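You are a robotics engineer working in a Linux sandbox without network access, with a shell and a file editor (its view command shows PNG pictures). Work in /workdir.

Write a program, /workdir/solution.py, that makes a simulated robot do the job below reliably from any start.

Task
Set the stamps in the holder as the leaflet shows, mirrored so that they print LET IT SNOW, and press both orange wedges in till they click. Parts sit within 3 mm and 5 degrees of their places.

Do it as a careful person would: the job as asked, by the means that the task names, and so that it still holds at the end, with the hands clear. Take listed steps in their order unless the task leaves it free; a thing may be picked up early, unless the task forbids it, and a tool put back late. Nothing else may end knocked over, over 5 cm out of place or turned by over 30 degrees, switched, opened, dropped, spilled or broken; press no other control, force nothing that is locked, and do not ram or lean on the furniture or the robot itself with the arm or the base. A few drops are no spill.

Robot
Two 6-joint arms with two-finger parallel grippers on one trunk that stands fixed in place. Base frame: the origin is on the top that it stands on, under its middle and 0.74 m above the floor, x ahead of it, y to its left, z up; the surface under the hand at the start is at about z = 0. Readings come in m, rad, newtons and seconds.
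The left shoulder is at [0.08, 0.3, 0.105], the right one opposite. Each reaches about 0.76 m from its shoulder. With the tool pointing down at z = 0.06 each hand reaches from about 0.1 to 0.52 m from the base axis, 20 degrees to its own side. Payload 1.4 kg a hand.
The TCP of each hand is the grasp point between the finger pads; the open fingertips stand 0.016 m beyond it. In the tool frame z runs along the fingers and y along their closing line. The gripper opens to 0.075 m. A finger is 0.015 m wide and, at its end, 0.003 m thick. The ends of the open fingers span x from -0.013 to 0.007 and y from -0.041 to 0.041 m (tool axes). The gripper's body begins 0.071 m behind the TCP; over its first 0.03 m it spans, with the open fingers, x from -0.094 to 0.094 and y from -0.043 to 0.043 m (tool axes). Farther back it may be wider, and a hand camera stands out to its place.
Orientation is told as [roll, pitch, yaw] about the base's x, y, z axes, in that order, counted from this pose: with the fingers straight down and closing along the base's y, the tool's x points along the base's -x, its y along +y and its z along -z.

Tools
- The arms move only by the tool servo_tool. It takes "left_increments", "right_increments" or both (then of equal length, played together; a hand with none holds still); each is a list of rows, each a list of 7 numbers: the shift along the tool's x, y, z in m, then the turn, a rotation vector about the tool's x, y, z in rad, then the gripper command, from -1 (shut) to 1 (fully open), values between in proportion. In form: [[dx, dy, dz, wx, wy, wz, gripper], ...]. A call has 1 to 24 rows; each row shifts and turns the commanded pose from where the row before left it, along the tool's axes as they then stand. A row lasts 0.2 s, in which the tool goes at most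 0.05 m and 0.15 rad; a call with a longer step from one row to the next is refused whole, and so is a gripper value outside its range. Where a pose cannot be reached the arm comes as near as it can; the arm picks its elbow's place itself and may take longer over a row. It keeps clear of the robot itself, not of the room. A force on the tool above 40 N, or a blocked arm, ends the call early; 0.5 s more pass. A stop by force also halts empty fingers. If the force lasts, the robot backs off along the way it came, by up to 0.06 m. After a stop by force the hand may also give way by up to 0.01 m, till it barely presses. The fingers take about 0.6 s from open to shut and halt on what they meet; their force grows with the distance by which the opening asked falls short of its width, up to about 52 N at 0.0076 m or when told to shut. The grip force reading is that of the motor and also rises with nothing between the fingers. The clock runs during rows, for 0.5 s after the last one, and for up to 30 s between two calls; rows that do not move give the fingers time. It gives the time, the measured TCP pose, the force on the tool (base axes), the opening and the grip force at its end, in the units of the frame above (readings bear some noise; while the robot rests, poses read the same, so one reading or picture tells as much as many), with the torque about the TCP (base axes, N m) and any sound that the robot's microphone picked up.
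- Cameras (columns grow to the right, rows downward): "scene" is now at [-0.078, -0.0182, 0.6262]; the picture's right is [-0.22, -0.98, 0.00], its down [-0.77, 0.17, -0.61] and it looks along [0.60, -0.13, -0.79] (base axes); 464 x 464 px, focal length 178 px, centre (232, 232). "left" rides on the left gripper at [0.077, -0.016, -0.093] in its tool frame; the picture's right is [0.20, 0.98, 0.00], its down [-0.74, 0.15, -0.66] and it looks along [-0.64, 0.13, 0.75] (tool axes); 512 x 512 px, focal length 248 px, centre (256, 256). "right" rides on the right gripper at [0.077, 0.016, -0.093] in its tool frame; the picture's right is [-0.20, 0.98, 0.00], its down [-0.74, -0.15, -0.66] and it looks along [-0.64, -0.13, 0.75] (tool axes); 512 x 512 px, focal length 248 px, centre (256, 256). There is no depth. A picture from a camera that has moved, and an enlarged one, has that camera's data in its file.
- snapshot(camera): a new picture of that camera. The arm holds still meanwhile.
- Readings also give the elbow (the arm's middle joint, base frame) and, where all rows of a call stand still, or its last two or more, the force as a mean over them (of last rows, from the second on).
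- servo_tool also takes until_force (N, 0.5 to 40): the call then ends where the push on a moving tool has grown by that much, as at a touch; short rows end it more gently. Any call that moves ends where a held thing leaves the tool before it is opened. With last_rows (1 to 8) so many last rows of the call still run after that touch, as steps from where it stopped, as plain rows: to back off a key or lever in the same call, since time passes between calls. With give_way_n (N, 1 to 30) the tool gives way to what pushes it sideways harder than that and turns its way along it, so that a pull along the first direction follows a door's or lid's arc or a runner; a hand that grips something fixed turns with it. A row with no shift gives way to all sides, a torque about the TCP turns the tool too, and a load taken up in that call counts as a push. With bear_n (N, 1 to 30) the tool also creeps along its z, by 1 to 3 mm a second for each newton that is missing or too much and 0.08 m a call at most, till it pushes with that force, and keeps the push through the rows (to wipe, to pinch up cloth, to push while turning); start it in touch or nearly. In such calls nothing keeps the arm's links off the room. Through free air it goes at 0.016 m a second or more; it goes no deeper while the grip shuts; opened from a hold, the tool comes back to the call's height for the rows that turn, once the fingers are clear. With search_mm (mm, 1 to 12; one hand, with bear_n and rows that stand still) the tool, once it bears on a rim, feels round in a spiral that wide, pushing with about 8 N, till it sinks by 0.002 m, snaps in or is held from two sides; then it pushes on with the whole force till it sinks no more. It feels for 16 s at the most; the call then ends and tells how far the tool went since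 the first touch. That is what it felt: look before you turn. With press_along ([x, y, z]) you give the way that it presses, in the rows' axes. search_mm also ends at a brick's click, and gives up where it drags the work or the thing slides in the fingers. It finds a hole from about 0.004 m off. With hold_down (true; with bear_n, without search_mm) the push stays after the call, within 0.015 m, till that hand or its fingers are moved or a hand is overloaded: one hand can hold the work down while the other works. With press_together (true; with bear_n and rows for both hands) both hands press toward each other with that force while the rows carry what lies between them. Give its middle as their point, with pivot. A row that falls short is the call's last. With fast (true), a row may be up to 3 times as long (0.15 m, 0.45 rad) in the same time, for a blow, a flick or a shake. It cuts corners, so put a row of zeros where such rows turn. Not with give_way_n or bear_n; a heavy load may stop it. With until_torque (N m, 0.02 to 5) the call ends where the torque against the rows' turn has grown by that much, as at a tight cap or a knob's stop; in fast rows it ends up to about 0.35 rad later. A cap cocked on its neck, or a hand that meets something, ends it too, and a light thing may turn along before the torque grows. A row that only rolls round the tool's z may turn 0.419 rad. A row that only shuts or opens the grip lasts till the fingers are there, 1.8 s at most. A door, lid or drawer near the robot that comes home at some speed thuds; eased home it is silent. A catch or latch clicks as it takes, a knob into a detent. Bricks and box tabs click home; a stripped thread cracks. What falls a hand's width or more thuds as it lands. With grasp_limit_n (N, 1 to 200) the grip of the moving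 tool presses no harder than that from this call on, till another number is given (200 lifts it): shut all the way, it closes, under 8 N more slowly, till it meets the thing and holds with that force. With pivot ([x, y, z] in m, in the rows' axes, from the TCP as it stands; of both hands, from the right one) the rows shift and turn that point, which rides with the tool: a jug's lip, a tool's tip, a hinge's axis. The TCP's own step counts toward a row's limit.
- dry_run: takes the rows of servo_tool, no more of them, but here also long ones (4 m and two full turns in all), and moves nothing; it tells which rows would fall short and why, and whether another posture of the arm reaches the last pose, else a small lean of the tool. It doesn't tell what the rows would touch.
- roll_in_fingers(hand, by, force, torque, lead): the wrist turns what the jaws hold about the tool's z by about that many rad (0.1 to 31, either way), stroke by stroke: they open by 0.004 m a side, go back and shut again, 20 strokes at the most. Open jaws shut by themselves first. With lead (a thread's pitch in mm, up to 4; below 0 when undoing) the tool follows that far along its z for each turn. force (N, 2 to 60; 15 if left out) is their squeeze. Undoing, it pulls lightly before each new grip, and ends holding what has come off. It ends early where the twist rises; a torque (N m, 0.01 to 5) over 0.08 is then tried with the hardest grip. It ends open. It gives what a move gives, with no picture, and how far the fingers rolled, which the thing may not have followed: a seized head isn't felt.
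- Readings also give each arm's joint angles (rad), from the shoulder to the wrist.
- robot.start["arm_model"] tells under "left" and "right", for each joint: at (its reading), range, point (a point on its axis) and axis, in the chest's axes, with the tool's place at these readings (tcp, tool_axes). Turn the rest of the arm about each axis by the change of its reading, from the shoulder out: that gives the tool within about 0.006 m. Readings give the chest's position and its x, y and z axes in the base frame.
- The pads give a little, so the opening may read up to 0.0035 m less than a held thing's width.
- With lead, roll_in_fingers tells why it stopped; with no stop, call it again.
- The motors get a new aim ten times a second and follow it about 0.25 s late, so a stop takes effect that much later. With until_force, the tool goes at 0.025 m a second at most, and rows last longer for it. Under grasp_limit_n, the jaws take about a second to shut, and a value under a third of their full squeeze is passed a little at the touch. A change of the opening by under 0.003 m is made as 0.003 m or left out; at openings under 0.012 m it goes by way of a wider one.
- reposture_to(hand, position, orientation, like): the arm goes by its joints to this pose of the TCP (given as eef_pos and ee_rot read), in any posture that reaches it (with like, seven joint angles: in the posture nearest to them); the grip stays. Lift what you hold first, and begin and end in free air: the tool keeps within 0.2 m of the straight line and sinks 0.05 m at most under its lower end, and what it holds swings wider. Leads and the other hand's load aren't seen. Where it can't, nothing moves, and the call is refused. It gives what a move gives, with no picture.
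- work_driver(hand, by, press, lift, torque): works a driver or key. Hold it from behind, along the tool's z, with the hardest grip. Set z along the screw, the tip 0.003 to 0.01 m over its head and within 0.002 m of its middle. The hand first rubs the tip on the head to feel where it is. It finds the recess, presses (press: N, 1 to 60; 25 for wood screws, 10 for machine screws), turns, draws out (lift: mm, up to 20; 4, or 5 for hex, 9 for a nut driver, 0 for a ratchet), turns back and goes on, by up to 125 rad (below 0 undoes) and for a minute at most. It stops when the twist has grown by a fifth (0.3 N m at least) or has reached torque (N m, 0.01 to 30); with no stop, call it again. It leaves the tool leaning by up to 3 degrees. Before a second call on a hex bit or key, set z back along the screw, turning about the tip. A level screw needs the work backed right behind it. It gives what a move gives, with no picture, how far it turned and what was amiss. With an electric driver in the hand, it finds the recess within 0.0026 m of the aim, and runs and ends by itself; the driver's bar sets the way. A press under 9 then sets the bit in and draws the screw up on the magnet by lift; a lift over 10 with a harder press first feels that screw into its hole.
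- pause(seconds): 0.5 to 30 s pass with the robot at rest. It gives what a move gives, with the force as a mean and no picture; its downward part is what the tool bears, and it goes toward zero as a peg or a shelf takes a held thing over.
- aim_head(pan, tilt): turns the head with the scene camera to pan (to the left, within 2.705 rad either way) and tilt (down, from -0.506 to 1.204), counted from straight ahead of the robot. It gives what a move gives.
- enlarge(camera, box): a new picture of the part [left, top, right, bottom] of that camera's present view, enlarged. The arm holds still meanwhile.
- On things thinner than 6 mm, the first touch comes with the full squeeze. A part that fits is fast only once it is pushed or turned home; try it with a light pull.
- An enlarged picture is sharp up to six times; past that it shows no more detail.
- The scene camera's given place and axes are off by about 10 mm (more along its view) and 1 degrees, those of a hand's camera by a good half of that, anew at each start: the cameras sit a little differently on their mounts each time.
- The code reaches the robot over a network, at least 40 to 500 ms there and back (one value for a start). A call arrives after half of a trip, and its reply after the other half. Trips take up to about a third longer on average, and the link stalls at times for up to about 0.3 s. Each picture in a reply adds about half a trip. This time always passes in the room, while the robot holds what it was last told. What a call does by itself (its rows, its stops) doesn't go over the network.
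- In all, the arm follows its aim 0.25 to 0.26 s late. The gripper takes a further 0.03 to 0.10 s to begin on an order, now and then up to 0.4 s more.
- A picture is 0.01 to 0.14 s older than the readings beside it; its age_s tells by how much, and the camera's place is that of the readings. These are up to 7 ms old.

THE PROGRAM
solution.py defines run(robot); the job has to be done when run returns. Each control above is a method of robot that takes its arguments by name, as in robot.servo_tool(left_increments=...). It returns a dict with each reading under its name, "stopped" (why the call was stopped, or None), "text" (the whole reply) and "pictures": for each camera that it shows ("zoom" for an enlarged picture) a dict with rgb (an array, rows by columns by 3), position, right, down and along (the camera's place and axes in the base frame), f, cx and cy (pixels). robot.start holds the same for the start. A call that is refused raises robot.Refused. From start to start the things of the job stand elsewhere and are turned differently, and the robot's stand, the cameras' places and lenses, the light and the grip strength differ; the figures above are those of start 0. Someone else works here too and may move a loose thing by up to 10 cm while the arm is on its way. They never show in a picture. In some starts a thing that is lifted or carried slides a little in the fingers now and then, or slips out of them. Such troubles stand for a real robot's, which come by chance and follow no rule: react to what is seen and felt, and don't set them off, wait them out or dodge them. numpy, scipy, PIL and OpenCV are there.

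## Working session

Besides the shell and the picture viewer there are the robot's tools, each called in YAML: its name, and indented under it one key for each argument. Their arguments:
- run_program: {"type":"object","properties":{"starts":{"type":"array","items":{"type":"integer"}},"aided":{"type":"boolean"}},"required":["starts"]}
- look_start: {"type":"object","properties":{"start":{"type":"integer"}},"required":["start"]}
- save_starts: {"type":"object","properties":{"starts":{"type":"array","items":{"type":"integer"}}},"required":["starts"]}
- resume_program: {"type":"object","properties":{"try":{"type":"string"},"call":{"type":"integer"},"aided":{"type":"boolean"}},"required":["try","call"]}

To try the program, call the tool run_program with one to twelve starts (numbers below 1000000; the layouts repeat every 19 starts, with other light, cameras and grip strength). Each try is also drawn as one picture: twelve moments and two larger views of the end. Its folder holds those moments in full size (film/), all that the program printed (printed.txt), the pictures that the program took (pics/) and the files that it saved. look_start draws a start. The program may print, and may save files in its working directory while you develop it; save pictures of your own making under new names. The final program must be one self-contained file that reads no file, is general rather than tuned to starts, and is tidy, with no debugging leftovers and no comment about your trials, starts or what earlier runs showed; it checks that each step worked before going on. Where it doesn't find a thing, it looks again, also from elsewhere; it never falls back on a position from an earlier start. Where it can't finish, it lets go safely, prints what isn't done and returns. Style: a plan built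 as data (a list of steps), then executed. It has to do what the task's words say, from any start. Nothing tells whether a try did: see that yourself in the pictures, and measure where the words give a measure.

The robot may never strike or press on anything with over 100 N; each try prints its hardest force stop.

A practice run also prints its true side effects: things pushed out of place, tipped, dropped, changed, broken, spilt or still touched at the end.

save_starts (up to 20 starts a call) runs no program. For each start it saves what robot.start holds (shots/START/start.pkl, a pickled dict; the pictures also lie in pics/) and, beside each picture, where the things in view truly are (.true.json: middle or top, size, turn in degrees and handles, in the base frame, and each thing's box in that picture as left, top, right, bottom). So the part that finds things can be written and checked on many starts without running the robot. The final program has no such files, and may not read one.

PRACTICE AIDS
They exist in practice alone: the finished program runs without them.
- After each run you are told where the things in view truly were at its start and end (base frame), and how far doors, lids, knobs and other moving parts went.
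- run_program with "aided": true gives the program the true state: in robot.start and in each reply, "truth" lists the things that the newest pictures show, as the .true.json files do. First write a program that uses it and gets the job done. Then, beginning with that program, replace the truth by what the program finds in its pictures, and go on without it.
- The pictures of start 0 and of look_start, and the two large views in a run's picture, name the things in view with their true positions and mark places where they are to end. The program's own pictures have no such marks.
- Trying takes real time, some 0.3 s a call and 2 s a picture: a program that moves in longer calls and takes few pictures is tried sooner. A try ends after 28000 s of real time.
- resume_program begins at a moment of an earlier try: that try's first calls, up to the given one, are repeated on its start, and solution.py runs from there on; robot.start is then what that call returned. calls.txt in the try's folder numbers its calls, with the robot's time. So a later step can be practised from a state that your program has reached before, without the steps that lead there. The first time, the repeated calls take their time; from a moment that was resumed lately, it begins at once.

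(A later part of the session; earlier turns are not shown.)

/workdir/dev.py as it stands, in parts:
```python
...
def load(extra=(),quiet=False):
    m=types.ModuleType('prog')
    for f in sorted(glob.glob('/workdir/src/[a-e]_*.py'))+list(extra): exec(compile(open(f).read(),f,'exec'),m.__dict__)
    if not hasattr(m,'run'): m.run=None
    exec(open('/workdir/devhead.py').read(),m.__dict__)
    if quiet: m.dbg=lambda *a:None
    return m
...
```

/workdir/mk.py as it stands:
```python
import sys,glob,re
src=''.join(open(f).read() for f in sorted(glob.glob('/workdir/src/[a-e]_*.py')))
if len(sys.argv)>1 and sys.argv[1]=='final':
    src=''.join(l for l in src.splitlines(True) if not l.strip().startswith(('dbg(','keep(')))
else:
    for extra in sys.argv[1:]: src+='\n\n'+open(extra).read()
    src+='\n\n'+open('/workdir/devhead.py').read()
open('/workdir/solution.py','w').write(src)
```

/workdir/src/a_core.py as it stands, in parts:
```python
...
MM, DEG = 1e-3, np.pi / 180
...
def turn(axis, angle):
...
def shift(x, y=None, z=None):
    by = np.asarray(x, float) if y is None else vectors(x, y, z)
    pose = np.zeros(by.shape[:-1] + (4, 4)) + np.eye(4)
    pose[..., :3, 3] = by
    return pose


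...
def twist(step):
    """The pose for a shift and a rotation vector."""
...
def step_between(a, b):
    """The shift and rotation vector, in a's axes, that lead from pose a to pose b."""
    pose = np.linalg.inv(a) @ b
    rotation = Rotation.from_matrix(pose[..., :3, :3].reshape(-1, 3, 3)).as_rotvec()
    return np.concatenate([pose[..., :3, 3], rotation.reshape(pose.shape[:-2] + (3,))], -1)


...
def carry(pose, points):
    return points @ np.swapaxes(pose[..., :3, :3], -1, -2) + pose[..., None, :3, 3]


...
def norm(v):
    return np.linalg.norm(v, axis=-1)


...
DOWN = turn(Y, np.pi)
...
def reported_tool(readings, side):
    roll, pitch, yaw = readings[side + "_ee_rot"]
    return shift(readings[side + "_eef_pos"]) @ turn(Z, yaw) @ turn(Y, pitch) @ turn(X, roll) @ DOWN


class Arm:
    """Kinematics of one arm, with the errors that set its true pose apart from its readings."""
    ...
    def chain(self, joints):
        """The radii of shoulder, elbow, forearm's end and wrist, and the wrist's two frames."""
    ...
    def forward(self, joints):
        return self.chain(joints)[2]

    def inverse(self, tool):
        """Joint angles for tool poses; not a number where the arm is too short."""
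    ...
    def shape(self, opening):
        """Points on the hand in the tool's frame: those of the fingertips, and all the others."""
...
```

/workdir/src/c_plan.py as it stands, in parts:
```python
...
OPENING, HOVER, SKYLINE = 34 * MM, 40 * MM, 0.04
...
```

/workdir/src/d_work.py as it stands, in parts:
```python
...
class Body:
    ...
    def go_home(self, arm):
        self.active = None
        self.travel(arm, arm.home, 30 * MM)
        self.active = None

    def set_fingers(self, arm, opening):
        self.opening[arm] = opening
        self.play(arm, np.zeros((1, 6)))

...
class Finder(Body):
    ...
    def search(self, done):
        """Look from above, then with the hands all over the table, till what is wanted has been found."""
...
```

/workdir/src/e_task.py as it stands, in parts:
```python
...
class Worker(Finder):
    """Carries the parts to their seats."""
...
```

```bash
cd /workdir; grep -h "out of reach" runs/*/notes.txt | sed 's/.*w [0-9.]* //' | cut -c1-400 | sort | uniq -c | sort -rn | head -20; grep -n "out of reach" runs/019*/notes.txt | cut -c1-330 | head -30; cat t10.py
```

```text
     13 (row 1: the arm would meet the robot's body; short by 0.041 m and 0.087 rad)"]
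      7 (row 1: the arm would meet the robot's body; short by 0.039 m and 0.087 rad)"]
      6 (row 1: the arm would meet the robot's body; short by 0.04 m and 0.087 rad)"]
      4 (row 1: the arm would meet the robot's body; short by 0.042 m and 0.087 rad)"]
      4 (row 1: the arm would meet the robot's body; short by 0.038 m and 0.087 rad)"]
      4 (row 1: the arm would meet the robot's body; short by 0.037 m and 0.087 rad)"]
      1 [99] MISHAP a pose was out of reach
      1 [98] MISHAP a pose was out of reach
      1 [97] MISHAP a pose was out of reach
      1 [96] MISHAP a pose was out of reach
      1 [95] MISHAP a pose was out of reach
      1 [181] MISHAP a pose was out of reach
      1 [114] MISHAP a pose was out of reach
      1 [113] MISHAP a pose was out of reach
      1 [112] MISHAP a pose was out of reach
      1 [111] MISHAP a pose was out of reach
      1 [110] MISHAP a pose was out of reach
      1 [109] MISHAP a pose was out of reach
      1 [108] MISHAP a pose was out of reach
      1 [107] MISHAP a pose was out of reach
runs/019_start100/notes.txt:927:[505]   play right 24 t 710.700 [ 194.6  -206.39  241.51] F [0.8, -0.5, -2.1] w 0.034  ["right hand out of reach, approached as far as the arm can: row 6 (row 6: the arm can't take that pose from this posture; short by 0.004 m and 0.017 rad)"]
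runs/019_start100/notes.txt:928:[506]   play right 24 t 711.500 [ 186.78 -205.93  262.28] F [0.4, 0.6, 1.6] w 0.034  ['right hand out of reach, approached as far as the arm can: row 1 (row 1: joint 2 at its end (1 is at the shoulder); short by 0.011 m and 0.052 rad)']
runs/019_start100/notes.txt:929:[507]   play right 24 t 713.800 [ 104.2  -251.89  226.85] F [-0.6, 0.5, -2.2] w 0.034  ['right hand out of reach, approached as far as the arm can: row 8 (row 8: joint 4 at its end (1 is at the shoulder); short by 0.015 m and 0.105 rad)']
runs/019_start100/notes.txt:930:[508]   play right 24 t 714.600 [ 104.26 -253.06  227.16] F [0.1, 1.1, -2.2] w 0.034  ['right hand out of reach, approached as far as the arm can: row 1 (row 1: joint 4 at its end (1 is at the shoulder); short by 0.016 m and 0.122 rad)']
runs/019_start101/notes.txt:160:[85]   play right 24 t 183.000 [ -63.11 -105.34  122.75] F [0.0, 0.3, 1.6] w 0.034  ["right hand out of reach, approached as far as the arm can: row 23 (row 23: the arm would meet the robot's body; short by 0.005 m and 0.017 rad)"]
runs/019_start102/notes.txt:92:[50]   play right 24 t 115.500 [ 148.71 -413.27  153.75] F [-0.6, -0.8, -1.4] w 0.034  ["right hand out of reach, approached as far as the arm can: row 10 (row 10: the arm would meet the robot's body; short by 0.002 m and 0.122 rad)"]
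runs/019_start102/notes.txt:147:[78]   play left 24 t 162.300 [-46.97 -80.41 344.02] F [0.5, -2.0, -0.3] w 0.034  ["left hand out of reach, approached as far as the arm can: row 9 (row 9: the arm would meet the robot's body; short by 0.008 m and 0.017 rad)"]
runs/019_start102/notes.txt:148:[79]   play left 24 t 163.300 [-47.07 -80.41 344.12] F [-0.2, -0.7, -0.6] w 0.034  ["left hand out of reach, approached as far as the arm can: row 1 (row 1: the arm would meet the robot's body; short by 0.04 m and 0.087 rad)"]
runs/019_start102/notes.txt:149:[80]   play left 24 t 164.200 [-47.07 -80.4  344.23] F [0.4, -0.1, -0.6] w 0.034  ["left hand out of reach, approached as far as the arm can: row 1 (row 1: the arm would meet the robot's body; short by 0.042 m and 0.087 rad)"]
runs/019_start102/notes.txt:150:[81]   play left 24 t 165.200 [-47.07 -80.4  344.33] F [0.2, -1.2, -0.1] w 0.034  ["left hand out of reach, approached as far as the arm can: row 1 (row 1: the arm would meet the robot's body; short by 0.041 m and 0.087 rad)"]
runs/019_start102/notes.txt:151:[82]   play left 20 t 166.100 [-47.08 -80.3  344.33] F [0.9, -0.8, -0.3] w 0.034  ["left hand out of reach, approached as far as the arm can: row 1 (row 1: the arm would meet the robot's body; short by 0.037 m and 0.087 rad)"]
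runs/019_start102/notes.txt:152:[83]   play left 24 t 167.100 [-47.07 -80.3  344.43] F [0.0, 0.8, -0.2] w 0.034  ["left hand out of reach, approached as far as the arm can: row 1 (row 1: the arm would meet the robot's body; short by 0.037 m and 0.087 rad)"]
runs/019_start102/notes.txt:153:[84]   play left 24 t 168.000 [-47.07 -80.3  344.43] F [0.2, -0.6, -0.8] w 0.034  ["left hand out of reach, approached as far as the arm can: row 1 (row 1: the arm would meet the robot's body; short by 0.038 m and 0.087 rad)"]
runs/019_start102/notes.txt:154:[85]   play left 24 t 169.000 [-47.07 -80.3  344.53] F [1.2, -1.2, 0.1] w 0.034  ["left hand out of reach, approached as far as the arm can: row 1 (row 1: the arm would meet the robot's body; short by 0.04 m and 0.087 rad)"]
runs/019_start102/notes.txt:155:[86]   play left 24 t 169.900 [-47.17 -80.19 344.53] F [0.2, -1.0, 0.1] w 0.034  ["left hand out of reach, approached as far as the arm can: row 1 (row 1: the arm would meet the robot's body; short by 0.042 m and 0.087 rad)"]
runs/019_start102/notes.txt:156:[87]   play left 24 t 170.900 [-47.17 -80.29 344.63] F [0.1, -0.7, 0.5] w 0.034  ["left hand out of reach, approached as far as the arm can: row 1 (row 1: the arm would meet the robot's body; short by 0.04 m and 0.087 rad)"]
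runs/019_start102/notes.txt:157:[88]   play left 24 t 171.800 [-46.76 -79.48 345.35] F [-1.0, -2.9, 4.1] w 0.034  ["left hand out of reach, approached as far as the arm can: row 1 (row 1: the arm would meet the robot's body; short by 0.038 m and 0.087 rad)"]
runs/019_start102/notes.txt:158:[89]   play left 24 t 172.700 [-46.76 -79.39 345.04] F [-0.6, -1.7, 2.7] w 0.034  ["left hand out of reach, approached as far as the arm can: row 1 (row 1: the arm would meet the robot's body; short by 0.041 m and 0.087 rad)"]
runs/019_start102/notes.txt:159:[90]   play left 24 t 173.700 [-46.76 -79.39 344.95] F [-0.1, -2.7, 1.7] w 0.034  ["left hand out of reach, approached as far as the arm can: row 1 (row 1: the arm would meet the robot's body; short by 0.041 m and 0.087 rad)"]
runs/019_start102/notes.txt:160:[91]   play left 19 t 174.700 [-46.76 -79.39 344.95] F [-0.6, -2.0, 2.2] w 0.034  ["left hand out of reach, approached as far as the arm can: row 1 (row 1: the arm would meet the robot's body; short by 0.04 m and 0.087 rad)"]
runs/019_start102/notes.txt:161:[92]   play left 24 t 175.500 [-46.76 -79.29 344.95] F [0.1, -1.3, 2.7] w 0.034  ["left hand out of reach, approached as far as the arm can: row 1 (row 1: the arm would meet the robot's body; short by 0.038 m and 0.087 rad)"]
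runs/019_start102/notes.txt:162:[93]   play left 24 t 176.400 [-46.76 -79.29 344.95] F [-0.4, -1.5, 1.9] w 0.034  ["left hand out of reach, approached as far as the arm can: row 1 (row 1: the arm would meet the robot's body; short by 0.041 m and 0.087 rad)"]
runs/019_start102/notes.txt:163:[94]   play left 24 t 177.300 [-46.76 -79.29 344.95] F [-0.9, -2.4, 1.9] w 0.034  ["left hand out of reach, approached as far as the arm can: row 1 (row 1: the arm would meet the robot's body; short by 0.041 m and 0.087 rad)"]
runs/019_start102/notes.txt:167:[95]   play left 24 t 178.800 [-46.76 -79.29 344.95] F [-0.2, -0.9, 1.8] w 0.034  ["left hand out of reach, approached as far as the arm can: row 1 (row 1: the arm would meet the robot's body; short by 0.041 m and 0.087 rad)"]
runs/019_start102/notes.txt:168:[95] MISHAP a pose was out of reach
runs/019_start102/notes.txt:170:[96]   play left 24 t 180.200 [-46.76 -79.29 344.95] F [-0.1, -1.6, 1.3] w 0.034  ["left hand out of reach, approached as far as the arm can: row 1 (row 1: the arm would meet the robot's body; short by 0.041 m and 0.087 rad)"]
runs/019_start102/notes.txt:171:[96] MISHAP a pose was out of reach
runs/019_start102/notes.txt:173:[97]   play left 24 t 181.600 [-46.77 -79.19 344.95] F [0.0, 0.2, 1.8] w 0.034  ["left hand out of reach, approached as far as the arm can: row 1 (row 1: the arm would meet the robot's body; short by 0.038 m and 0.087 rad)"]
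runs/019_start102/notes.txt:174:[97] MISHAP a pose was out of reach
runs/019_start102/notes.txt:176:[98]   play left 24 t 183.000 [-46.77 -79.19 344.95] F [-0.6, -1.2, 1.1] w 0.034  ["left hand out of reach, approached as far as the arm can: row 1 (row 1: the arm would meet the robot's body; short by 0.039 m and 0.087 rad)"]
from dev import *
st,calls=log(sys.argv[1]);side=sys.argv[2]
for n in eval(sys.argv[3]):
    r=calls[n-1][2]
    if side+'_eef_pos' in r: print(n,np.array(r[side+'_eef_pos'])*1e3,np.degrees(r[side+'_ee_rot']),np.degrees(r[side+'_joint angles']) if side+'_joint angles' in r else '',r[side+'_wrist_force'],r[side+'_moment'],r[side+'_gripper_width'],r[side+'_finger_force'])
```

```bash
cd /workdir; cat dev.py; python3 t10.py 019_start100 right "range(494,509)" | cut -c1-200; python3 t10.py 019_start102 left "range(70,80)"| cut -c1-200; python3 t10.py 019_start102 right "range(46,53)"| cut -c1-200;python3 t10.py 019_start101 right "range(82,88)"| cut -c1-200; grep -n "out of reach" runs/019_start105/notes.txt | cut -c1-330; python3 -c "
import pickle
s=pickle.load(open('shots/0/start.pkl','rb'))
print(s['arm_model'])
"
```

```text
import glob,pickle,types,sys,numpy as np,cv2
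np.set_printoptions(precision=2,suppress=True,linewidth=180)
def load(extra=(),quiet=False):
    m=types.ModuleType('prog')
    for f in sorted(glob.glob('/workdir/src/[a-e]_*.py'))+list(extra): exec(compile(open(f).read(),f,'exec'),m.__dict__)
    if not hasattr(m,'run'): m.run=None
    exec(open('/workdir/devhead.py').read(),m.__dict__)
    if quiet: m.dbg=lambda *a:None
    return m
def log(run):
    start,calls=pickle.load(open(glob.glob(f'/workdir/runs/{run}*/log.pkl')[0],'rb'))
    return start,calls
def unpack(r):
    if 'pictures' not in r: return r
    return {**r,'pictures':{c:{**p,'rgb':cv2.imdecode(p['rgb'],1)} for c,p in r['pictures'].items()}}
class End(BaseException): pass
class Replay:
    class Refused(Exception): pass
    def __init__(s,run,m,stop=None): s.start,s.calls=log(run); s.i=0; s.m=m; s.stop=stop or len(s.calls)
    def __getattr__(s,name):
        def call(**k):
            if s.i>=s.stop: raise End('end of log')
            n,kk,r=s.calls[s.i]; s.i+=1; s.m._calls.append(0)
            if n!=name: raise End(f'diverged at {s.i}: {name} vs {n}')
            if 'refused' in r: raise s.Refused(r['refused'])
            return unpack(r)
        return call
def draw(m,view,rgb,solid,pose,col=(0,255,255),k=1):
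    for g in solid.edges(view,pose):
        for u in view.pixels(m.carry(pose,g[0])): cv2.circle(rgb,(int(u[0]*k),int(u[1]*k)),1,col,-1)
def sheet(ims,cols,out,size=None):
    if size: ims=[cv2.resize(i,(size,size),interpolation=cv2.INTER_AREA) for i in ims]
    ims=list(ims)+[0*ims[0]]*(-len(ims)%cols)
    cv2.imwrite(out,np.vstack([np.hstack(ims[i:i+cols]) for i in range(0,len(ims),cols)])[...,::-1])
494 [277.4 -40.8  59.2] [ 1.72 -0.69 -0.52] [44.4  20.68  0.   94.88 62.62 89.32 44.92] [0.0, -0.4, 2.8] [-0.02, -0.01, -0.01] 0.0053 0.1
495 [276.7 -40.3  56.8] [ 1.89 -0.92 -0.52] [44.52 20.68  0.   95.51 61.82 89.32 44.98] [1.2, -0.5, 16.7] [-0.13, -0.02, -0.01] 0.0053 0.1
496 [277.1 -40.1  57.8] [ 1.78 -0.8  -0.4 ] [44.52 20.8   0.   95.11 62.28 89.32 44.98] [-2.3, -2.8, 2.0] [0.04, -0.01, 0.05] 0.0053 0.1
497 [277.1 -40.1  57.8] [ 1.78 -0.8  -0.4 ] [44.52 20.8   0.   95.11 62.28 89.32 44.98] [-1.1, -1.5, 3.8] [0.04, -0.01, -0.01] 0.0053 0.0
498 [279.7 -38.9  83.9] [ 1.49 -0.8  -0.4 ] [44.52 20.63  0.   89.38 68.41 89.5  44.92] [0.4, -0.2, -1.2] [0.01, 0.02, 0.06] 0.0053 0.1
499 [ 276.9 -100.   136.4] [  1.6  -11.23 -14.21] [40.39  3.32  0.   97.57 71.28 98.09 53.92] [1.4, 0.6, 0.8] [0.05, -0.01, 0.02] 0.0343 0.1
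501 [ 307.8 -145.3  136.4] [ -1.89  -9.68 105.71] [ 35.18   2.81   0.    97.98  74.08  81.47 -70.02] [-0.9, -0.1, -1.3] [-0.06, -0.03, 0.0] 0.0343 0.0
503 [ 246.5 -171.6  110.7] [ -0.29 -41.71  46.18] [ 28.88 -39.88   0.   140.72  38.62  78.9  -13.12] [0.8, 0.5, 0.5] [-0.03, 0.05, -0.03] 0.0343 0.1
505 [ 194.7 -201.8  250.4] [-64.46 -77.01 105.31] [  8.71 -83.42   0.   140.89  38.9   58.73 -15.13] [0.8, -0.5, -2.1] [0.01, -0.02, -0.03] 0.0343 0.1
506 [ 182.3 -201.2  258.9] [-81.42 -75.69 122.5 ] [  5.9  -87.49   0.   140.78  39.19  55.12 -15.58] [0.4, 0.6, 1.6] [0.01, -0.02, 0.01] 0.0343 0.2
507 [  99.5 -251.1  223.1] [-49.39 -32.72 115.51] [ 20.8  -79.01   0.   118.6   87.32  65.6  -66.98] [-0.6, 0.5, -2.2] [0.02, -0.05, 0.0] 0.0343 0.0
508 [  99.6 -252.3  223.4] [-49.39 -32.31 115.68] [ 21.6  -79.01   0.   118.6   87.32  66.29 -66.98] [0.1, 1.1, -2.2] [0.0, -0.03, 0.01] 0.0343 0.0
70 [-109.4  544.4  241.9] [ -0.11 -22.69 125.08] [-124.79   -0.17    0.     77.69   79.81   90.01    0.29] [-1.1, 0.2, 0.5] [0.0, 0.03, 0.02] 0.034 0.0
73 [449.5 161.7 215.5] [ -2.92 -25.44 -48.41] [ 16.21  26.81   0.    50.42  82.39  74.2  -30.02] [5.3, -0.6, 3.8] [-0.05, 0.01, 0.03] 0.034 0.2
74 [ 167. -145.  191.] [  -2.18  -28.93 -118.09] [ 72.19  37.99   0.    38.79  83.82  68.12 -42.69] [0.8, -1.9, 1.6] [0.02, 0.0, 0.0] 0.034 0.1
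76 [ -65.6 -142.4   82.1] [  -2.18  -19.71 -163.52] [103.88  41.83   0.    56.21  73.63  72.02 -58.73] [1.0, 4.5, -1.5] [-0.02, 0.02, -0.01] 0.034 0.0
78 [-47.  -73.1 339.5] [  26.81  -39.59 -160.2 ] [104.91   6.47   0.    55.98  72.19  77.81 -40.39] [0.5, -2.0, -0.3] [0.0, 0.02, -0.06] 0.034 0.0
79 [-47.1 -73.1 339.6] [  26.81  -39.59 -160.31] [104.91   6.47   0.    55.98  72.19  77.81 -40.39] [-0.2, -0.7, -0.6] [-0.02, 0.01, -0.03] 0.034 0.0
46 [ 411.  -435.1   82. ] [ -1.66 -10.49 -94.02] [-22.69  24.81   0.    82.91  70.47 100.38  71.28] [-3.6, 1.3, -1.2] [0.0, -0.04, 0.02] 0.0342 0.1
48 [ 154.3 -423.4   79.8] [ -1.83  -8.71 -79.3 ] [-53.8  -23.78   0.   132.58  64.11  95.28  25.21] [-0.3, 1.2, -0.8] [-0.02, -0.02, -0.02] 0.0342 0.1
50 [ 144.9 -407.8  145.9] [ -2.69 -34.78 -47.5 ] [-49.22 -53.57   0.   132.41  66.41  91.67  -1.49] [-0.6, -0.8, -1.4] [0.01, -0.04, 0.03] 0.0342 0.0
51 [ 398.5 -366.2   79.9] [ -2.23 -10.08 -78.38] [-12.78  18.39   0.    92.3   67.09 100.1   65.6 ] [-3.5, 0.5, -1.7] [0.02, -0.02, -0.03] 0.0342 0.1
83 [ 147.  -499.3   89.4] [-3.5  -8.88 44.29] [ -62.68  -15.3     0.    124.9    69.61   80.39 -106.68] [-1.3, 1.5, -0.9] [0.0, 0.01, 0.0] 0.0337 0.1
85 [-71.8 -92.6 125.7] [  1.49 -22.23 118.6 ] [121.7  -16.9    0.   119.    55.58  89.73   2.81] [0.0, 0.3, 1.6] [-0.05, -0.01, 0.0] 0.0337 0.0
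86 [438.7 -91.9  86.2] [  2.58 -28.71   6.82] [30.02 19.19  0.   92.7  40.39 98.49 20.51] [-3.9, -1.4, -0.9] [-0.03, 0.01, 0.02] 0.0337 0.0
87 [438.7 -91.9  86.2] [  2.58 -28.71   6.82] [30.02 19.19  0.   92.7  40.39 98.49 20.51] [-2.7, -1.2, -1.1] [-0.02, -0.02, 0.03] 0.0337 0.1
333:[181]   play right 8 t 342.900 [ 166.59 -160.6    41.35] F [-0.9, 0.4, 1.3] w 0.034  ["right hand out of reach, approached as far as the arm can: row 7 (row 7: the arm would meet the robot's body; short by 0.004 m and 0.0 rad)"]
334:[181] MISHAP a pose was out of reach
{'left': {'at': [0.00419, 0.43441, 0.0, 1.26676, 1.43902, 1.56661, 0.0075], 'range': [[-2.58309, 3.01942], [-1.53589, 2.05949], [0.0, 0.0], [0.03491, 3.05433], [-1.53589, 1.53589], [0.03491, 3.10669], [-2.05949, 2.05949]], 'point': [[0.06, 0.3, -0.0409], [0.08, 0.2999, 0.0], [0.08, 0.2999, 0.0], [0.1911, 0.2994, 0.2395], [0.4418, 0.2984, 0.2672], [0.4814, 0.2982, 0.1932], [0.442, 0.2982, 0.1579]], 'axis': [[0.0, 0.0, -1.0], [0.0042, 1.0, 0.0], [0.0, 0.0, 0.0], [0.0042, 1.0, 0.0], [0.0042, 1.0, 0.0], [1.0, -0.0042, 0.0015], [-0.0015, 0.0041, 1.0]], 'slides': [False, False, False, False, False, False, False], 'tcp': [0.3982, 0.2975, 0.0268], 'tool_axes': [[-1.0, -0.0033, -0.0015], [-0.0033, 1.0, -0.0041], [0.0015, -0.0041, -1.0]]}, 'right': {'at': [0.00436, 0.43371, 0.0, 1.2713, 1.43536, 1.56608, 0.00942], 'range': [[-2.58309, 3.01942], [-1.53589, 2.05949], [0.0, 0.0], [0.03491, 3.05433], [-1.53589, 1.53589], [0.03491, 3.10669], [-2.05949, 2.05949]], 'point': [[0.06, -0.3, -0.0409], [0.08, -0.2999, 0.0], [0.08, -0.2999, 0.0], [0.1909, -0.2994, 0.2396], [0.4417, -0.2983, 0.2663], [0.4813, -0.2982, 0.1923], [0.4419, -0.2982, 0.157]], 'axis': [[0.0, 0.0, 1.0], [-0.0043, 1.0, 0.0], [0.0, 0.0, 0.0], [-0.0043, 1.0, 0.0], [-0.0043, 1.0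, 0.0], [-1.0, -0.0043, -0.0012], [0.0012, 0.0047, -1.0]], 'slides': [False, False, False, False, False, False, False], 'tcp': [0.398, -0.2973, 0.0259], 'tool_axes': [[-1.0, 0.005, -0.0012], [0.005, 1.0, 0.0047], [0.0012, 0.0047, -1.0]]}}
```

```bash
cd /workdir; sed -n 76,150p runs/019_start102/notes.txt | cut -c1-170; sed -n 895,932p runs/019_start100/notes.txt | cut -c1-170
```

```text
[41] leads 14
[42]   play right 18 t 104.900 [ 399.95 -557.98   88.68] F [0.9, -0.1, 0.7] w 0.034  
[43]  part? stamp 1.062 [ 408.55 -557.36   22.59]
[43]   moved new
[43]   is T [0.98 0.79 0.79] up [0. 0. 1.] yaw -27.105
[44]   play right 6 t 107.100 [ 360.4  -501.28   82.86] F [2.0, -1.1, 0.7] w 0.034  
[45]  part? stamp 1.120 [ 409.02 -555.3    23.17]
[45]  part? stamp 1.052 [ 370.74 -492.46   24.07]
[45]   moved new
[45]   is N [0.96 0.96 0.7 ] up [ 0. -0.  1.] yaw 73.057
[46]   play right 6 t 109.500 [ 417.84 -438.71   85.99] F [-3.6, 1.3, -1.2] w 0.034  
[47]  part? stamp 1.092 [ 423.08 -431.08   22.79]
[47]   moved new
[47]   is W [0.96 0.71 0.68] up [-0.  0.  1.] yaw 61.659
[48]   play right 10 t 112.500 [ 159.51 -431.75   83.95] F [-0.3, 1.2, -0.8] w 0.034  
[49]  part? stamp 0.747 [ 160.83 -424.48   16.53]
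[50]   play right 24 t 115.500 [ 148.71 -413.27  153.75] F [-0.6, -0.8, -1.4] w 0.034  ["right hand out of reach, approached as far as the arm can: row 10 (row 10: the ar
[51]   play right 11 t 118.300 [ 406.27 -368.72   83.82] F [-3.5, 0.5, -1.7] w 0.034  
[52]  part? wedge 1.092 [ 416.09 -359.22   18.81]
[52]   moved new
[52]   is wedge [0. 0. 0.] up [-0.  1.  0.] yaw -205.686
[52]  part? stamp 0.471 [ 422.94 -429.29   22.69]
[53]   play right 6 t 120.800 [ 289.15 -366.54   84.02] F [-0.5, -1.0, -0.4] w 0.034  
[54]  part? stamp 1.034 [ 289.51 -354.84   23.11]
[54]   moved new
[54]   is E [0.97 0.77 0.76] up [ 0. -0.  1.] yaw -158.512
[55]   play right 6 t 123.000 [ 184.93 -361.03   86.44] F [0.9, 0.0, 0.9] w 0.034  
[56]  part? stamp 0.448 [ 161.11 -419.8    17.64]
[56]  part? stamp 1.111 [ 190.07 -357.13   23.98]
[56]   moved new
[56]   is * [0.9  0.9  0.69] up [-0.  0.  1.] yaw 41.512
[57]   play right 10 t 126.100 [ 384.26 -201.39   86.33] F [-3.2, -0.9, -0.6] w 0.034  
[58]  part? wedge 1.136 [ 390.83 -191.95   18.56]
[58]   moved new
[58]   is wedge [0. 0. 0.] up [-0.  1. -0.] yaw -195.362
[59]   play right 8 t 128.800 [298.84 -82.72  85.49] F [2.0, 1.3, 0.8] w 0.034  
[60]  part? stamp 1.101 [342.55 -64.76  24.93]
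[60]   moved new
[60]   is T [0.96 0.79 0.79] up [-0.  0.  1.] yaw -222.222
[60]  part? stamp 1.194 [298.69 -71.86  24.32]
[60]   moved new
[60]   is * [0.91 0.91 0.68] up [-0. -0.  1.] yaw -68.424
[61]   play right 6 t 131.200 [259.39   1.57  86.51] F [-2.1, -1.3, -0.3] w 0.034  
[62]  part? stamp 1.184 [252.04  10.95  24.99]
[62]   moved new
[62]   is O [0.97 0.97 0.9 ] up [ 0. -0.  1.] yaw -86.758
[63]   play right 7 t 133.700 [418.45   7.09  87.54] F [-3.2, -3.6, -1.1] w 0.034  
[64]  part? stamp 0.547 [372.24  58.19  24.85]
[64]  part? stamp 1.178 [417.44  13.76  24.89]
[64]   moved new
[64]   is S [0.95 0.92 0.76] up [ 0. -0.  1.] yaw -245.061
[65]   play right 6 t 136.000 [374.95  49.2   83.17] F [3.3, 3.4, 0.7] w 0.034  
[66]  part? stamp 1.155 [371.92  58.33  26.13]
[66]   moved new
[66]   is L [0.97 0.74 0.61] up [-0.  0.  1.] yaw -21.257
[66]  part? stamp 1.084 [416.22  14.15  26.13]
[66]   moved [ 0.86  0.94  1.24  0.   -0.   -0.51]
[66]   is S [0.88 0.87 0.71] up [ 0. -0.  1.] yaw -245.567
[67]   play right 7 t 138.600 [219.11  63.52  87.02] F [0.9, 1.7, 0.0] w 0.034  
[68]  part? stamp 0.611 [255.75  11.07  21.3 ]
[68]  part? stamp 1.166 [211.13  68.15  27.32]
[68]   moved new
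[68]   is * [0.9 0.9 0.7] up [ 0. -0.  1.] yaw -38.767
[69]   play right 24 t 144.500 [ 106.11 -627.13  213.66] F [0.4, 2.4, -1.9] w 0.034  
[70]   play right 9 t 146.900 [-113.96 -552.02  248.21] F [-1.6, -2.2, 1.9] w 0.034  
[71] leads 0
[72] leads 0
[73]   play left 24 t 152.800 [459.7  160.86 216.2 ] F [5.3, -0.6, 3.8] w 0.034  
[74]   play left 14 t 156.200 [ 171.86 -153.72  190.84] F [0.8, -1.9, 1.6] w 0.034  
[75] leads 1
[76]   play left 13 t 159.700 [ -66.48 -153.05   80.66] F [1.0, 4.5, -1.5] w 0.034  
[78]   play left 24 t 162.300 [-46.97 -80.41 344.02] F [0.5, -2.0, -0.3] w 0.034  ["left hand out of reach, approached as far as the arm can: row 9 (row 9: the arm would 
[79]   play left 24 t 163.300 [-47.07 -80.41 344.12] F [-0.2, -0.7, -0.6] w 0.034  ["left hand out of reach, approached as far as the arm can: row 1 (row 1: the arm would
[80]   play left 24 t 164.200 [-47.07 -80.4  344.23] F [0.4, -0.1, -0.6] w 0.034  ["left hand out of reach, approached as far as the arm can: row 1 (row 1: the arm would 
[81]   play left 24 t 165.200 [-47.07 -80.4  344.33] F [0.2, -1.2, -0.1] w 0.034  ["left hand out of reach, approached as far as the arm can: row 1 (row 1: the arm would 
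[492]   holder 0.893 [ 1.01  0.13 -0.82  0.28  0.13 -0.2 ]
[493]   play right 4 t 691.400 [280.31 -52.2   68.3 ] F [-0.3, -0.9, 1.5] w 0.005  
[493]   off [ 1.62  0.29 -1.31  0.04  0.02 -0.45]
[494]   play right 4 t 693.000 [280.47 -52.68  59.5 ] F [0.0, -0.4, 2.8] w 0.005 stopped in row 4 (right hand): the force on the tool changed by as much as was asked; the
[495]   play right 7 t 694.900 [279.78 -52.19  57.06] F [1.2, -0.5, 16.7] w 0.005  ['heard: snap']
[495]   off [ 2.16  0.31 -6.08 -0.47  0.12 -0.05]
[495]   depth 5.000 [1.2, -0.5, 16.7] 1
[496]   play right 3 t 696.100 [280.2  -51.99  58.08] F [-2.3, -2.8, 2.0] w 0.005  
[496]   off [ 1.74  0.5  -2.09 -0.37  0.24 -0.16]
[497]   play right 1 t 696.900 [280.2  -51.99  58.08] F [-1.1, -1.5, 3.8] w 0.005  
[498]   play right 4 t 698.200 [282.85 -50.84  84.19] F [0.4, -0.2, -1.2] w 0.005  
[498]   off [-0.89  1.84  1.8  -0.08  0.24 -0.16]
[498] ===== check both rows
[499]   play right 6 t 700.100 [ 277.17 -111.8   136.01] F [1.4, 0.6, 0.8] w 0.034  
[500]   seated E [0.86 0.5  0.62 0.63] 0.859
[500]   seated T [0.98 0.24 0.68 0.25] 0.976
[500]   seated N [0.96 0.56 0.96 0.56] 0.957
[500]   seated wedge 1.000 0.000
[500]   seated I [0.99 0.23 0.99 0.23] 0.989
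[500]   seated W [0.96 0.62 0.71 0.62] 0.956
[500]   seated * [0.91 0.74 0.91 0.74] 0.914
[500]   seated wedge 1.000 0.205
[500]   seated T [0.96 0.23 0.66 0.3 ] 0.964
[500]   seated L [0.97 0.46 0.25 0.47] 0.974
[500]   seated * [0.92 0.73 0.92 0.73] 0.920
[500]   seated * [0.94 0.72 0.94 0.72] 0.938
[500]   seated S [0.97 0.44 0.92 0.44] 0.974
[500]   seated O [0.95 0.9  0.95 0.9 ] 0.948
[501]   play right 20 t 705.200 [ 306.67 -155.99  135.95] F [-0.9, -0.1, -1.3] w 0.034  
[502]   seated wedge 0.407 0.000
[503]   play right 13 t 708.600 [ 243.72 -181.05  106.32] F [0.8, 0.5, 0.5] w 0.034  
[504]   seated wedge 1.000 0.259
[505]   play right 24 t 710.700 [ 194.6  -206.39  241.51] F [0.8, -0.5, -2.1] w 0.034  ["right hand out of reach, approached as far as the arm can: row 6 (row 6: the arm 
[506]   play right 24 t 711.500 [ 186.78 -205.93  262.28] F [0.4, 0.6, 1.6] w 0.034  ['right hand out of reach, approached as far as the arm can: row 1 (row 1: joint 2 at
[507]   play right 24 t 713.800 [ 104.2  -251.89  226.85] F [-0.6, 0.5, -2.2] w 0.034  ['right hand out of reach, approached as far as the arm can: row 8 (row 8: joint 4 
[508]   play right 24 t 714.600 [ 104.26 -253.06  227.16] F [0.1, 1.1, -2.2] w 0.034  ['right hand out of reach, approached as far as the arm can: row 1 (row 1: joint 4 a
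[508] cpu 46.423
```

```bash
cd /workdir; cat x_probe.py | head -30; cat > x_self.py <<'EOF'
def run(robot):
    import pickle
    w = Worker(robot)
    right, left = w.arms
    w.go_home(left)
    rng = np.random.default_rng(0)
    out = []
    here = right.forward(w.joints[right])
    def probe(kind, poses):
        poses = np.array([here, *poses])
        rows = [[*map(float, r), -0.1] for r in step_between(poses[:-1], poses[1:])]
        try:
            r = robot.dry_run(right_increments=rows)
        except robot.Refused as e:
            out.append((kind, poses, "REFUSED " + str(e))); return
        out.append((kind, poses, r["text"]))
        if len(out) < 6: print(r)
    w.opening[right] = OPENING
    w.set_fingers(right, OPENING)
    here = reported_tool(w.readings, "right")
    for k in range(700):
        yaw, tilt = rng.uniform(-115, 115) * DEG, rng.uniform(-45, 30) * DEG
        if k % 2:
            a = shift(0.06 + 0.33, -0.3, rng.uniform(0.02, 0.2)) @ turn(Z, yaw) @ turn(Y, tilt) @ DOWN
            probe("base", [a, shift(-0.3, 0, 0) @ a])
        else:
            r, z = rng.uniform(0.17, 0.55), rng.uniform(0.02, 0.25)
            local = shift(r, 0, z) @ turn(Z, yaw) @ turn(Y, tilt) @ DOWN
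            probe("trunk", [shift(0.06, -0.3, 0) @ turn(Z, s * DEG) @ local for s in np.arange(0, 121, 10)])
    pickle.dump(out, open("probes.pkl", "wb"))
EOF
python3 mk.py x_self.py; python3 - <<'EOF'
import json,glob
import numpy as np
for s in range(19):
    P={}
    for f in glob.glob(f'/workdir/shots/{s}/pics/*.true.json'):
        d=json.load(open(f))
        d=d if isinstance(d,list) else d.get('things',d)
        for t in d:
            if 'stamp' in t['name'] or 'wedge' in t['name']:
                P[t['name']]=t.get('middle',t.get('top'))
    a=np.array(list(P.values()))
    dr=np.hypot(a[:,0]-.06,a[:,1]+.3); dl=np.hypot(a[:,0]-.06,a[:,1]-.3); dt=np.hypot(a[:,0],a[:,1])
    print(s,len(a),a.min(0),a.max(0),'right',dr.min().round(3),'left',dl.min().round(3),'trunk',dt.min().round(3))
EOF
```

```text
def _probe(self):
    arm=self.arms[0]
    tool=shift(0.29,-0.2,0.11)@turn(Z,90*DEG)@turn(Y,-10*DEG)@DOWN
    self.follow(arm,np.linspace(self.joints[arm],arm.inverse(tool),20)[1:])
    z=np.zeros((1,6))
    def go(v,n=1,still=0): self.play(arm,[np.r_[np.array(v)*MM,0,0,0]]*n+[np.zeros(6)]*still)
    for _ in range(5): self.play(arm,z)
    for s in (1,-1):
        for _ in range(12): go([0.25*s,0,0])
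    for s in (1,-1):
        for _ in range(12): go([0,0.25*s,0])
    for _ in range(4): self.play(arm,z)
    for s in (1,-1):
        for _ in range(6): go([0,s,0])
    for step in (0.5,1,2,5):
      for rep in range(2):
        for s in (1,-1):
            go([0,0,s*step],int(10/step)); self.play(arm,z)
    for rep in range(3):
        for s in (1,-1):
            go([0,s*0.5,0],10); self.play(arm,z)
Worker.probe=_probe
def make_plan(): return [("probe","probe",())]Traceback (most recent call last):
  File "<stdin>", line 12, in <module>
IndexError: too many indices for array: array is 1-dimensional, but 2 were indexed
```

run_program:
  starts: [0]

```text
start 0: the program ran to its end; ended at 299 s after 702 calls; force stops 0; side effects: none; picture: runs/020_start0/film.png
truly, at the start (base frame, m): letter l stamp middle [0.375, 0.164, 0.021], turned 159.0 degrees; letter t stamp middle [0.35, -0.449, 0.021], turned 24.0 degrees; snowflake peg stamp middle [0.298, 0.111, 0.021], turned 18.0 degrees; letter i stamp middle [0.258, -0.347, 0.021], turned 37.0 degrees; letter t stamp middle [0.386, 0.064, 0.021], turned 164.0 degrees; snowflake peg stamp middle [0.23, 0.115, 0.021], turned 92.0 degrees; letter s stamp middle [0.3, 0.056, 0.021], turned 125.0 degrees; letter n stamp middle [0.363, -0.392, 0.021], turned 168.0 degrees; letter o stamp middle [0.19, 0.125, 0.021], turned 176.0 degrees; letter w stamp middle [0.429, -0.023, 0.021], turned -51.0 degrees; snowflake peg stamp middle [0.181, -0.294, 0.021], turned 167.0 degrees; locking wedge middle [0.483, 0.003, 0.017], turned -97.0 degrees; locking wedge middle [0.348, -0.312, 0.017], turned -62.0 degrees; snowflake t-shirt middle [0.283, 0.379, 0.032], its own corners (two of the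 hem, then the upper outer ends) [[0.204, 0.375, 0.001], [0.276, 0.383, 0.001], [0.332, 0.281, 0.001], [0.228, 0.456, 0.001]], the middle of its top edge [0.367, 0.356, 0.005], 20% lying open; green project board middle [0.345, -0.12, 0.004], turned -90.0 degrees; stamp holder middle [0.305, -0.12, 0.018], turned -90.0 degrees
truly, at the end (base frame, m): letter l stamp middle [0.375, 0.164, 0.021], turned 159.0 degrees; letter t stamp middle [0.35, -0.449, 0.021], turned 24.0 degrees; snowflake peg stamp middle [0.298, 0.111, 0.021], turned 18.0 degrees; letter i stamp middle [0.258, -0.347, 0.021], turned 37.0 degrees; letter t stamp middle [0.386, 0.064, 0.021], turned 164.0 degrees; snowflake peg stamp middle [0.23, 0.115, 0.021], turned 92.0 degrees; letter s stamp middle [0.3, 0.056, 0.021], turned 125.0 degrees; letter n stamp middle [0.363, -0.392, 0.021], turned 168.0 degrees; letter o stamp middle [0.19, 0.125, 0.021], turned 176.0 degrees; letter w stamp middle [0.429, -0.023, 0.021], turned -51.0 degrees; snowflake peg stamp middle [0.181, -0.294, 0.021], turned 167.0 degrees; locking wedge middle [0.483, 0.003, 0.017], turned -97.0 degrees; locking wedge middle [0.348, -0.312, 0.017], turned -62.0 degrees; green project board middle [0.345, -0.12, 0.004], turned -90.0 degrees; stamp holder middle [0.305, -0.12, 0.018], turned -90.0 degrees; greeting leaflet middle [0.63, -0.132, 0.133], turned -89.0 degrees
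{'stopped': None, 'text': 'every row is in reach', 'every row is in reach': '', 'pictures': {}}
{'stopped': None, 'text': 'right hand would fall short: row 1, 2 (row 1: joint 4 at its end (1 is at the shoulder); short by 0.005 m and 0.873 rad; no clear posture reaches the last pose from here)', 'right hand would fall short': 'row 1, 2 (row 1: joint 4 at its end (1 is at the shoulder); short by 0.005 m and 0.873 rad; no clear posture reaches the last pose from here)', 'pictures': {}}
{'stopped': None, 'text': 'right hand would fall short: row 1, 2, 3, 4, 5, 6, 7, 8, 9, 10, 11, 12, 13 (row 1: joint 4 at its end (1 is at the shoulder); short by 0.173 m and 0.785 rad; no clear posture reaches the last pose from here)', 'right hand would fall short': 'row 1, 2, 3, 4, 5, 6, 7, 8, 9, 10, 11, 12, 13 (row 1: joint 4 at its end (1 is at the shoulder); short by 0.173 m and 0.785 rad; no clear posture reaches the last pose from here)', 'pictures': {}}
{'stopped': None, 'text': "right hand would fall short: row 2 (row 2: the arm would meet the robot's body; short by 0.096 m and 0.0 rad; no clear posture reaches the last pose from here)", 'right hand would fall short': "row 2 (row 2: the arm would meet the robot's body; short by 0.096 m and 0.0 rad; no clear posture reaches the last pose from here)", 'pictures': {}}
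{'stopped': None, 'text': "right hand would fall short: row 13 (row 13: the arm would meet the robot's body; short by 0.064 m and 0.122 rad; no clear posture reaches the last pose from here)", 'right hand would fall short': "row 13 (row 13: the arm would meet the robot's body; short by 0.064 m and 0.122 rad; no clear posture reaches the last pose from here)", 'pictures': {}}
```

```bash
cd /workdir; cat > t14.py <<'EOF'
from dev import *
import re
m=load(quiet=True)
st=pickle.load(open('shots/0/start.pkl','rb'))
arm=m.Arm('right',st)
out=pickle.load(open('runs/020_start0/probes.pkl','rb'))
B={'base':[],'trunk':[]};OK=[]
for kind,poses,text in out:
    g=re.search(r"\(row (\d+): the arm would meet the robot's body; short by ([\d.]+) m and ([\d.]+) rad",text)
    if not g:
        if 'every row' in text: OK.append((kind,poses[-1]))
        continue
    row,d,a=int(g[1]),float(g[2]),float(g[3])
    if row==1: continue
    A,Bp=poses[row-1],poses[row]
    st_=m.step_between(A,Bp)
    f=1-d/np.linalg.norm(st_[:3])
    T=A@m.twist(st_*f)
    B[kind].append((T,arm.inverse(T)))
pickle.dump((B,OK),open('selfb.pkl','wb'))
print({k:len(v) for k,v in B.items()},len(OK))
pts=np.vstack(arm.shape(0.034))
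def segd(P,a,b):
    t=np.clip(((P-a)@(b-a))/((b-a)@(b-a)),0,1); return np.linalg.norm(P-a-t[:,None]*(b-a),axis=1)
rows=[]
for T,q in B['base']:
    P=m.carry(T,pts)
    d=np.r_[np.cos(q[0]),np.sin(q[0]),0];b=np.r_[arm.base,0]
    sh=b+0.02*d+[0,0,.105];el=sh+0.264*(np.sin(q[1])*d+np.array([0,0,np.cos(q[1])]))
    d1=segd(P,b,b+[0,0,.105]);d2=segd(P,sh,el)
    rows.append([np.hypot(*(T[:2,3]-arm.base))*1e3,T[2,3]*1e3,*np.degrees(q[[1,2,3,4,5]]),d1.min()*1e3,d2.min()*1e3,*pts[np.minimum(d1,d2).argmin()]*1e3])
rows=np.array(rows);np.set_printoptions(precision=0,linewidth=200,threshold=100000)
print(rows[np.argsort(rows[:,6])][::4])
rows=[]
for T,q in B['trunk']:
    P=m.carry(T,pts);r=np.hypot(P[:,0],P[:,1]);radii,wrist,_=arm.chain(q)
    d=np.r_[np.cos(q[0]),np.sin(q[0])]
    arm_d=segd(np.zeros((1,2)),arm.base,arm.base+radii.max()*d)[0]
    rows.append([*T[:3,3]*1e3,*np.degrees(q[[0,5]]),r.min()*1e3,*P[r.argmin()]*1e3,*pts[r.argmin()]*1e3,arm_d*1e3,radii.max()*1e3])
rows=np.array(rows);print(rows[np.argsort(rows[:,5])][::4])
EOF
python3 t14.py;  python3 - <<'EOF'
import json,glob
d=json.load(open(glob.glob('/workdir/shots/0/pics/*scene*.true.json')[0])); print(str(d)[:600])
EOF
```

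```text
{'base': 174, 'trunk': 143} 18
[[ 115.   39.  -33.  146.   72.   73. -107.   63.   43.  -36.   50.  -58.]
 [ 118.   52.  -34.  145.   74.   59. -100.   64.   45.   10.   50.  -58.]
 [ 102.   82.  -39.  139.   82.   73.  -96.   60.   41.   -3.   45.  -38.]
 [ 112.   81.  -41.  141.   78.   62.  -85.   57.   40.   10.   50.  -58.]
 [  99.   90.  -40.  138.   81.   85.  -77.   59.   40.  -14.   42.  -29.]
 [ 103.   77.  -39.  140.   77.   85.  -72.   59.   40.   -3.   45.  -38.]
 [ 101.   86.  -37.  140.   80.   96.  -66.   57.   40.  -24.   45.  -38.]
 [  89.  105.  -56.  139.   82.   62.  -62.   49.   44.   87.   39.  -79.]
 [ 109.   55.  -29.  145.   71.  101.  -56.   60.   42.   -5.   50.  -58.]
 [ 107.   58.  -31.  143.   70.   93.  -51.   59.   40.   10.   50.  -58.]
 [  99.   78.  -29.  141.   78.  102.  -49.   55.   39.  -14.   45.  -38.]
 [ 144.   54.  -40.  147.   57.   72.  -46.   53.   42.   72.   36.  -92.]
 [ 103.   29.  -15.  148.   64.  105.  -41.   56.   41.   10.   50.  -80.]
 [ 147.   65.  -37.  143.   58.   78.  -37.   47.   34.   87.   39.  -79.]
 [  82.  126.  -49.  132.   83.   79.  -37.   67.   37.   87.   39.  -79.]
 [  91.   68.  -14.  139.   76.  102.  -29.   57.   38.    8.   45.  -38.]
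 [ 100.   45.  -12.  140.   69.   99.  -28.   61.   40.   87.   39.  -79.]
 [ 161.   33.  -17.  139.   53.   88.  -24.   48.   31.  106.   43. -101.]
 [  94.   79.  -20.  135.   77.   94.  -20.   72.   21.  106.   43. -101.]
 [ 200.  119.  -45.  140.   47.   76.  -17.   53.   36.  110.   23. -101.]
 [ 137.   47.   -9.  133.   65.   92.  -14.   65.   29.  106.   43. -101.]
 [ 222.   94.  -44.  147.   33.   82.   -8.   71.   53.   95.   20. -114.]
 [ 183.   66.  -25.  137.   52.   90.   -1.   52.   33.  114.    4. -101.]
 [ 203.   26.  -40.  158.   25.   92.    3.   52.   47.   85.   -3. -128.]
 [  83.   35.   -4.  139.   68.   86.    8.   54.   27.   95.   -0.  -79.]
 [  79.   84.  -37.  139.   76.   90.   11.   62.   26.   95.   -0.  -79.]
 [  62.   31.   -5.  144.   69.   83.   12.   39.   34.   80.   -3.  -92.]
 [  81.  115.  -36.  131.   83.   91.   15.   69.   41.   95.   -0.  -79.]
 [ 171.  107.  -52.  143.   52.  103.   17.   45.   36.  114.    4. -101.]
 [  85.  115.  -35.  131.   83.   91.   22.   68.   49.    8.  -24.    4.]
 [  89.   78.  -16.  136.   79.   81.   25.   62.   42.    8.  -42.  -29.]
 [  78.  113.  -58.  137.   80.  101.   27.   64.   45.   95.   -0.  -79.]
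 [  92.   41.  -11.  143.   69.   78.   28.   60.   42.   10.  -50.  -58.]
 [  97.   33.  -20.  146.   65.   82.   35.   58.   41.   10.  -50.  -58.]
 [  88.  118.  -42.  132.   83.   97.   41.   66.   47.    8.  -26.   -4.]
 [ 107.   22.  -14.  150.   61.   73.   44.   58.   43.   10.  -50.  -80.]
 [ 105.   64.  -24.  142.   73.   79.   45.   60.   44.   10.  -50.  -58.]
 [  94.  102.  -49.  137.   79.  109.   57.   57.   43.    8.  -42.  -29.]
 [ 114.   42.  -28.  148.   67.   79.   60.   63.   47.   -5.  -50.  -58.]
 [ 100.   95.  -43.  137.   79.  107.   67.   57.   39.    8.  -42.  -29.]
 [ 125.   21.  -31.  154.   60.   77.   75.   64.   47.  -45.  -50. -105.]
 [  96.  104.  -42.  135.   86.  111.   86.   56.   39.    8.  -42.  -29.]
 [ 110.   65.  -39.  143.   76.   95.   93.   59.   40.  -35.  -45.  -38.]
 [ 112.   54.  -35.  144.   75.  109.  101.   63.   43.  -21.  -50.  -58.]]
[[  45.  -18.  111.   95.    5.    1.    0.    1.  183.  -59.   45.  -45.   99.  211.]
 [ 133.    4.   47.   76.   72.    2.   -2.   -1.  119.  114.    4. -101.  131.  314.]
 [  33.  -21.  125.   95.    4.    2.   -0.    2.  147.  -25.   33.  -20.   33.  313.]
 [  98.   51.  117.   97. -101.    3.   -0.    3.  151.  -97.   17.  -58.   23.  329.]
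 [   5.  -64.  180.  102.  -36.    3.    2.   -2.  249.  -62.  -45.  -52.   71.  235.]
 [  86.  -33.  141.   97.  -62.    4.    2.   -3.  187.  -82.    0.  -58.   24.  297.]
 [  11.  -89.  106.   93.   27.    4.    1.   -4.  140.  -62.   45.  -52.   46.  306.]
 [  80.  118.  185.   93.   30.    4.    1.   -4.  231.   85.   -3. -128.   44.  361.]
 [  25.  -21.  152.   97.   -0.    5.    5.    1.  201.  -46.   17.  -29.   76.  233.]
 [  72.  -51.  117.   79.   86.    6.    0.   -6.  205.   72.   36.  -92.  119.  249.]
 [  43.  -39.   88.   94.   30.    6.    5.   -4.  201.  -45.   50. -105.   60.  257.]
 [  -1.   13.  225.  100.  -22.    7.    7.    0.  281.   -5.    0.  -58.    7.  305.]
 [  34.  -20.  116.   88.  -74.    8.    6.    5.  197.  -66.  -17.  -58.   74.  271.]
 [ -24.   75.   26.  104.  -34.   10.   10.    0.  119.   57.   33. -105.   13.  395.]
 [  30.  -58.  107.  107.   53.   11.   10.   -5.  191.  -66.   50.  -58.   95.  214.]
 [  67.  -24.   64.   75.   71.   12.   -9.   -8.  192.   95.   20. -114.  138.  294.]
 [  68.    4.   70.   92.  -26.   13.    8.   11.  130.  -36.   50.  -58.   51.  338.]
 [  -2.  160.   59.   97.   -6.   15.   -9.   13.   99.  106.   43. -101.   23.  425.]
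 [  75.   57.   58.   96.  -77.   17.    0.   17.  113.  -66.   50.  -58.   31.  367.]
 [ 126.   46.   73.   93.  -75.   19.    3.   19.  122.  -97.   50.  -80.   42.  369.]
 [  63.   19.   47.   83.   90.   23.   -7.   21.  149.   65.   -7. -105.   96.  317.]
 [  74.   15.   60.   85.  -27.   24.   19.   15.  134.  -51.   50.  -58.   87.  289.]
 [  70.  -41.   40.   88.    7.   26.   26.   -1.  111.  -51.   50.  -58.   84.  251.]
 [ 105.  -70.   54.   88.  -19.   27.   26.    7.   77.  -82.   50.  -58.   71.  354.]
 [  -2.  103.   47.  104.   61.   31.  -14.   28.  136.   10.  -50. -105.   13.  389.]
 [  57.   62.   24.   97.  -50.   33.   23.   24.   81.   -5.   50.  -58.   24.  395.]
 [ -21.  -99.   86.  101. -101.   35.   16.  -31.  174.   10.  -50. -105.   79.  227.]
 [  87.   22.   20.   83.  -10.   39.   39.    0.   79.  -21.   50.  -58.  101.  260.]
 [  73.   15.   45.   73.   98.   41.   21.   35.  153.   80.   -3.  -92.  146.  293.]
 [ -14.   75.   26.   94.   44.   48.   16.   45.   56.    8.  -42.  -29.   41.  438.]
 [  39.  144.   36.  104. -103.   60.  -23.   56.   66.  -82.   50.  -58.   16.  415.]
 [-112.   57.   54.  105.   53.   73.  -58.   44.  157.   10.  -50. -105.   17.  459.]
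 [-150.   89.  112.  107.  -88.   86.  -59.   63.  180.   10.   50. -105.   32.  432.]
 [-112.  105.   58.  106.   75.   97.  -51.   83.  113.  -36.  -50.  -58.   23.  453.]
 [  83.  142.   30.   90.  -44.  111.   60.   94.  134.   10.   50. -105.   61.  464.]
 [ 130.  235.   45.   80.  -15.  139.  111.   84.   57.  106.   43. -101.  111.  472.]]
{'time_s': 0.0, 'things': [{'name': 'letter l stamp', 'centre': [0.375, 0.164, 0.021], 'size': [0.024, 0.024, 0.026], 'yaw': 159.0, 'tilt': 0, 'foot_top_z': [0.008, 0.035], 'box': [158, 240, 167, 249]}, {'name': 'letter t stamp', 'centre': [0.35, -0.449, 0.021], 'size': [0.024, 0.024, 0.026], 'yaw': 24.0, 'tilt': 0, 'foot_top_z': [0.008, 0.035], 'box': [300, 219, 307, 228]}, {'name': 'snowflake peg stamp', 'centre': [0.298, 0.111, 0.021], 'size': [0.024, 0.024, 0.026], 'yaw': 18.0, 'tilt': 0, 'foot_top_z': [0.008, 0.035], 'box': [172, 253, 182, 263]}, {'name': 'letter i stamp', 'centre': [0.25
```

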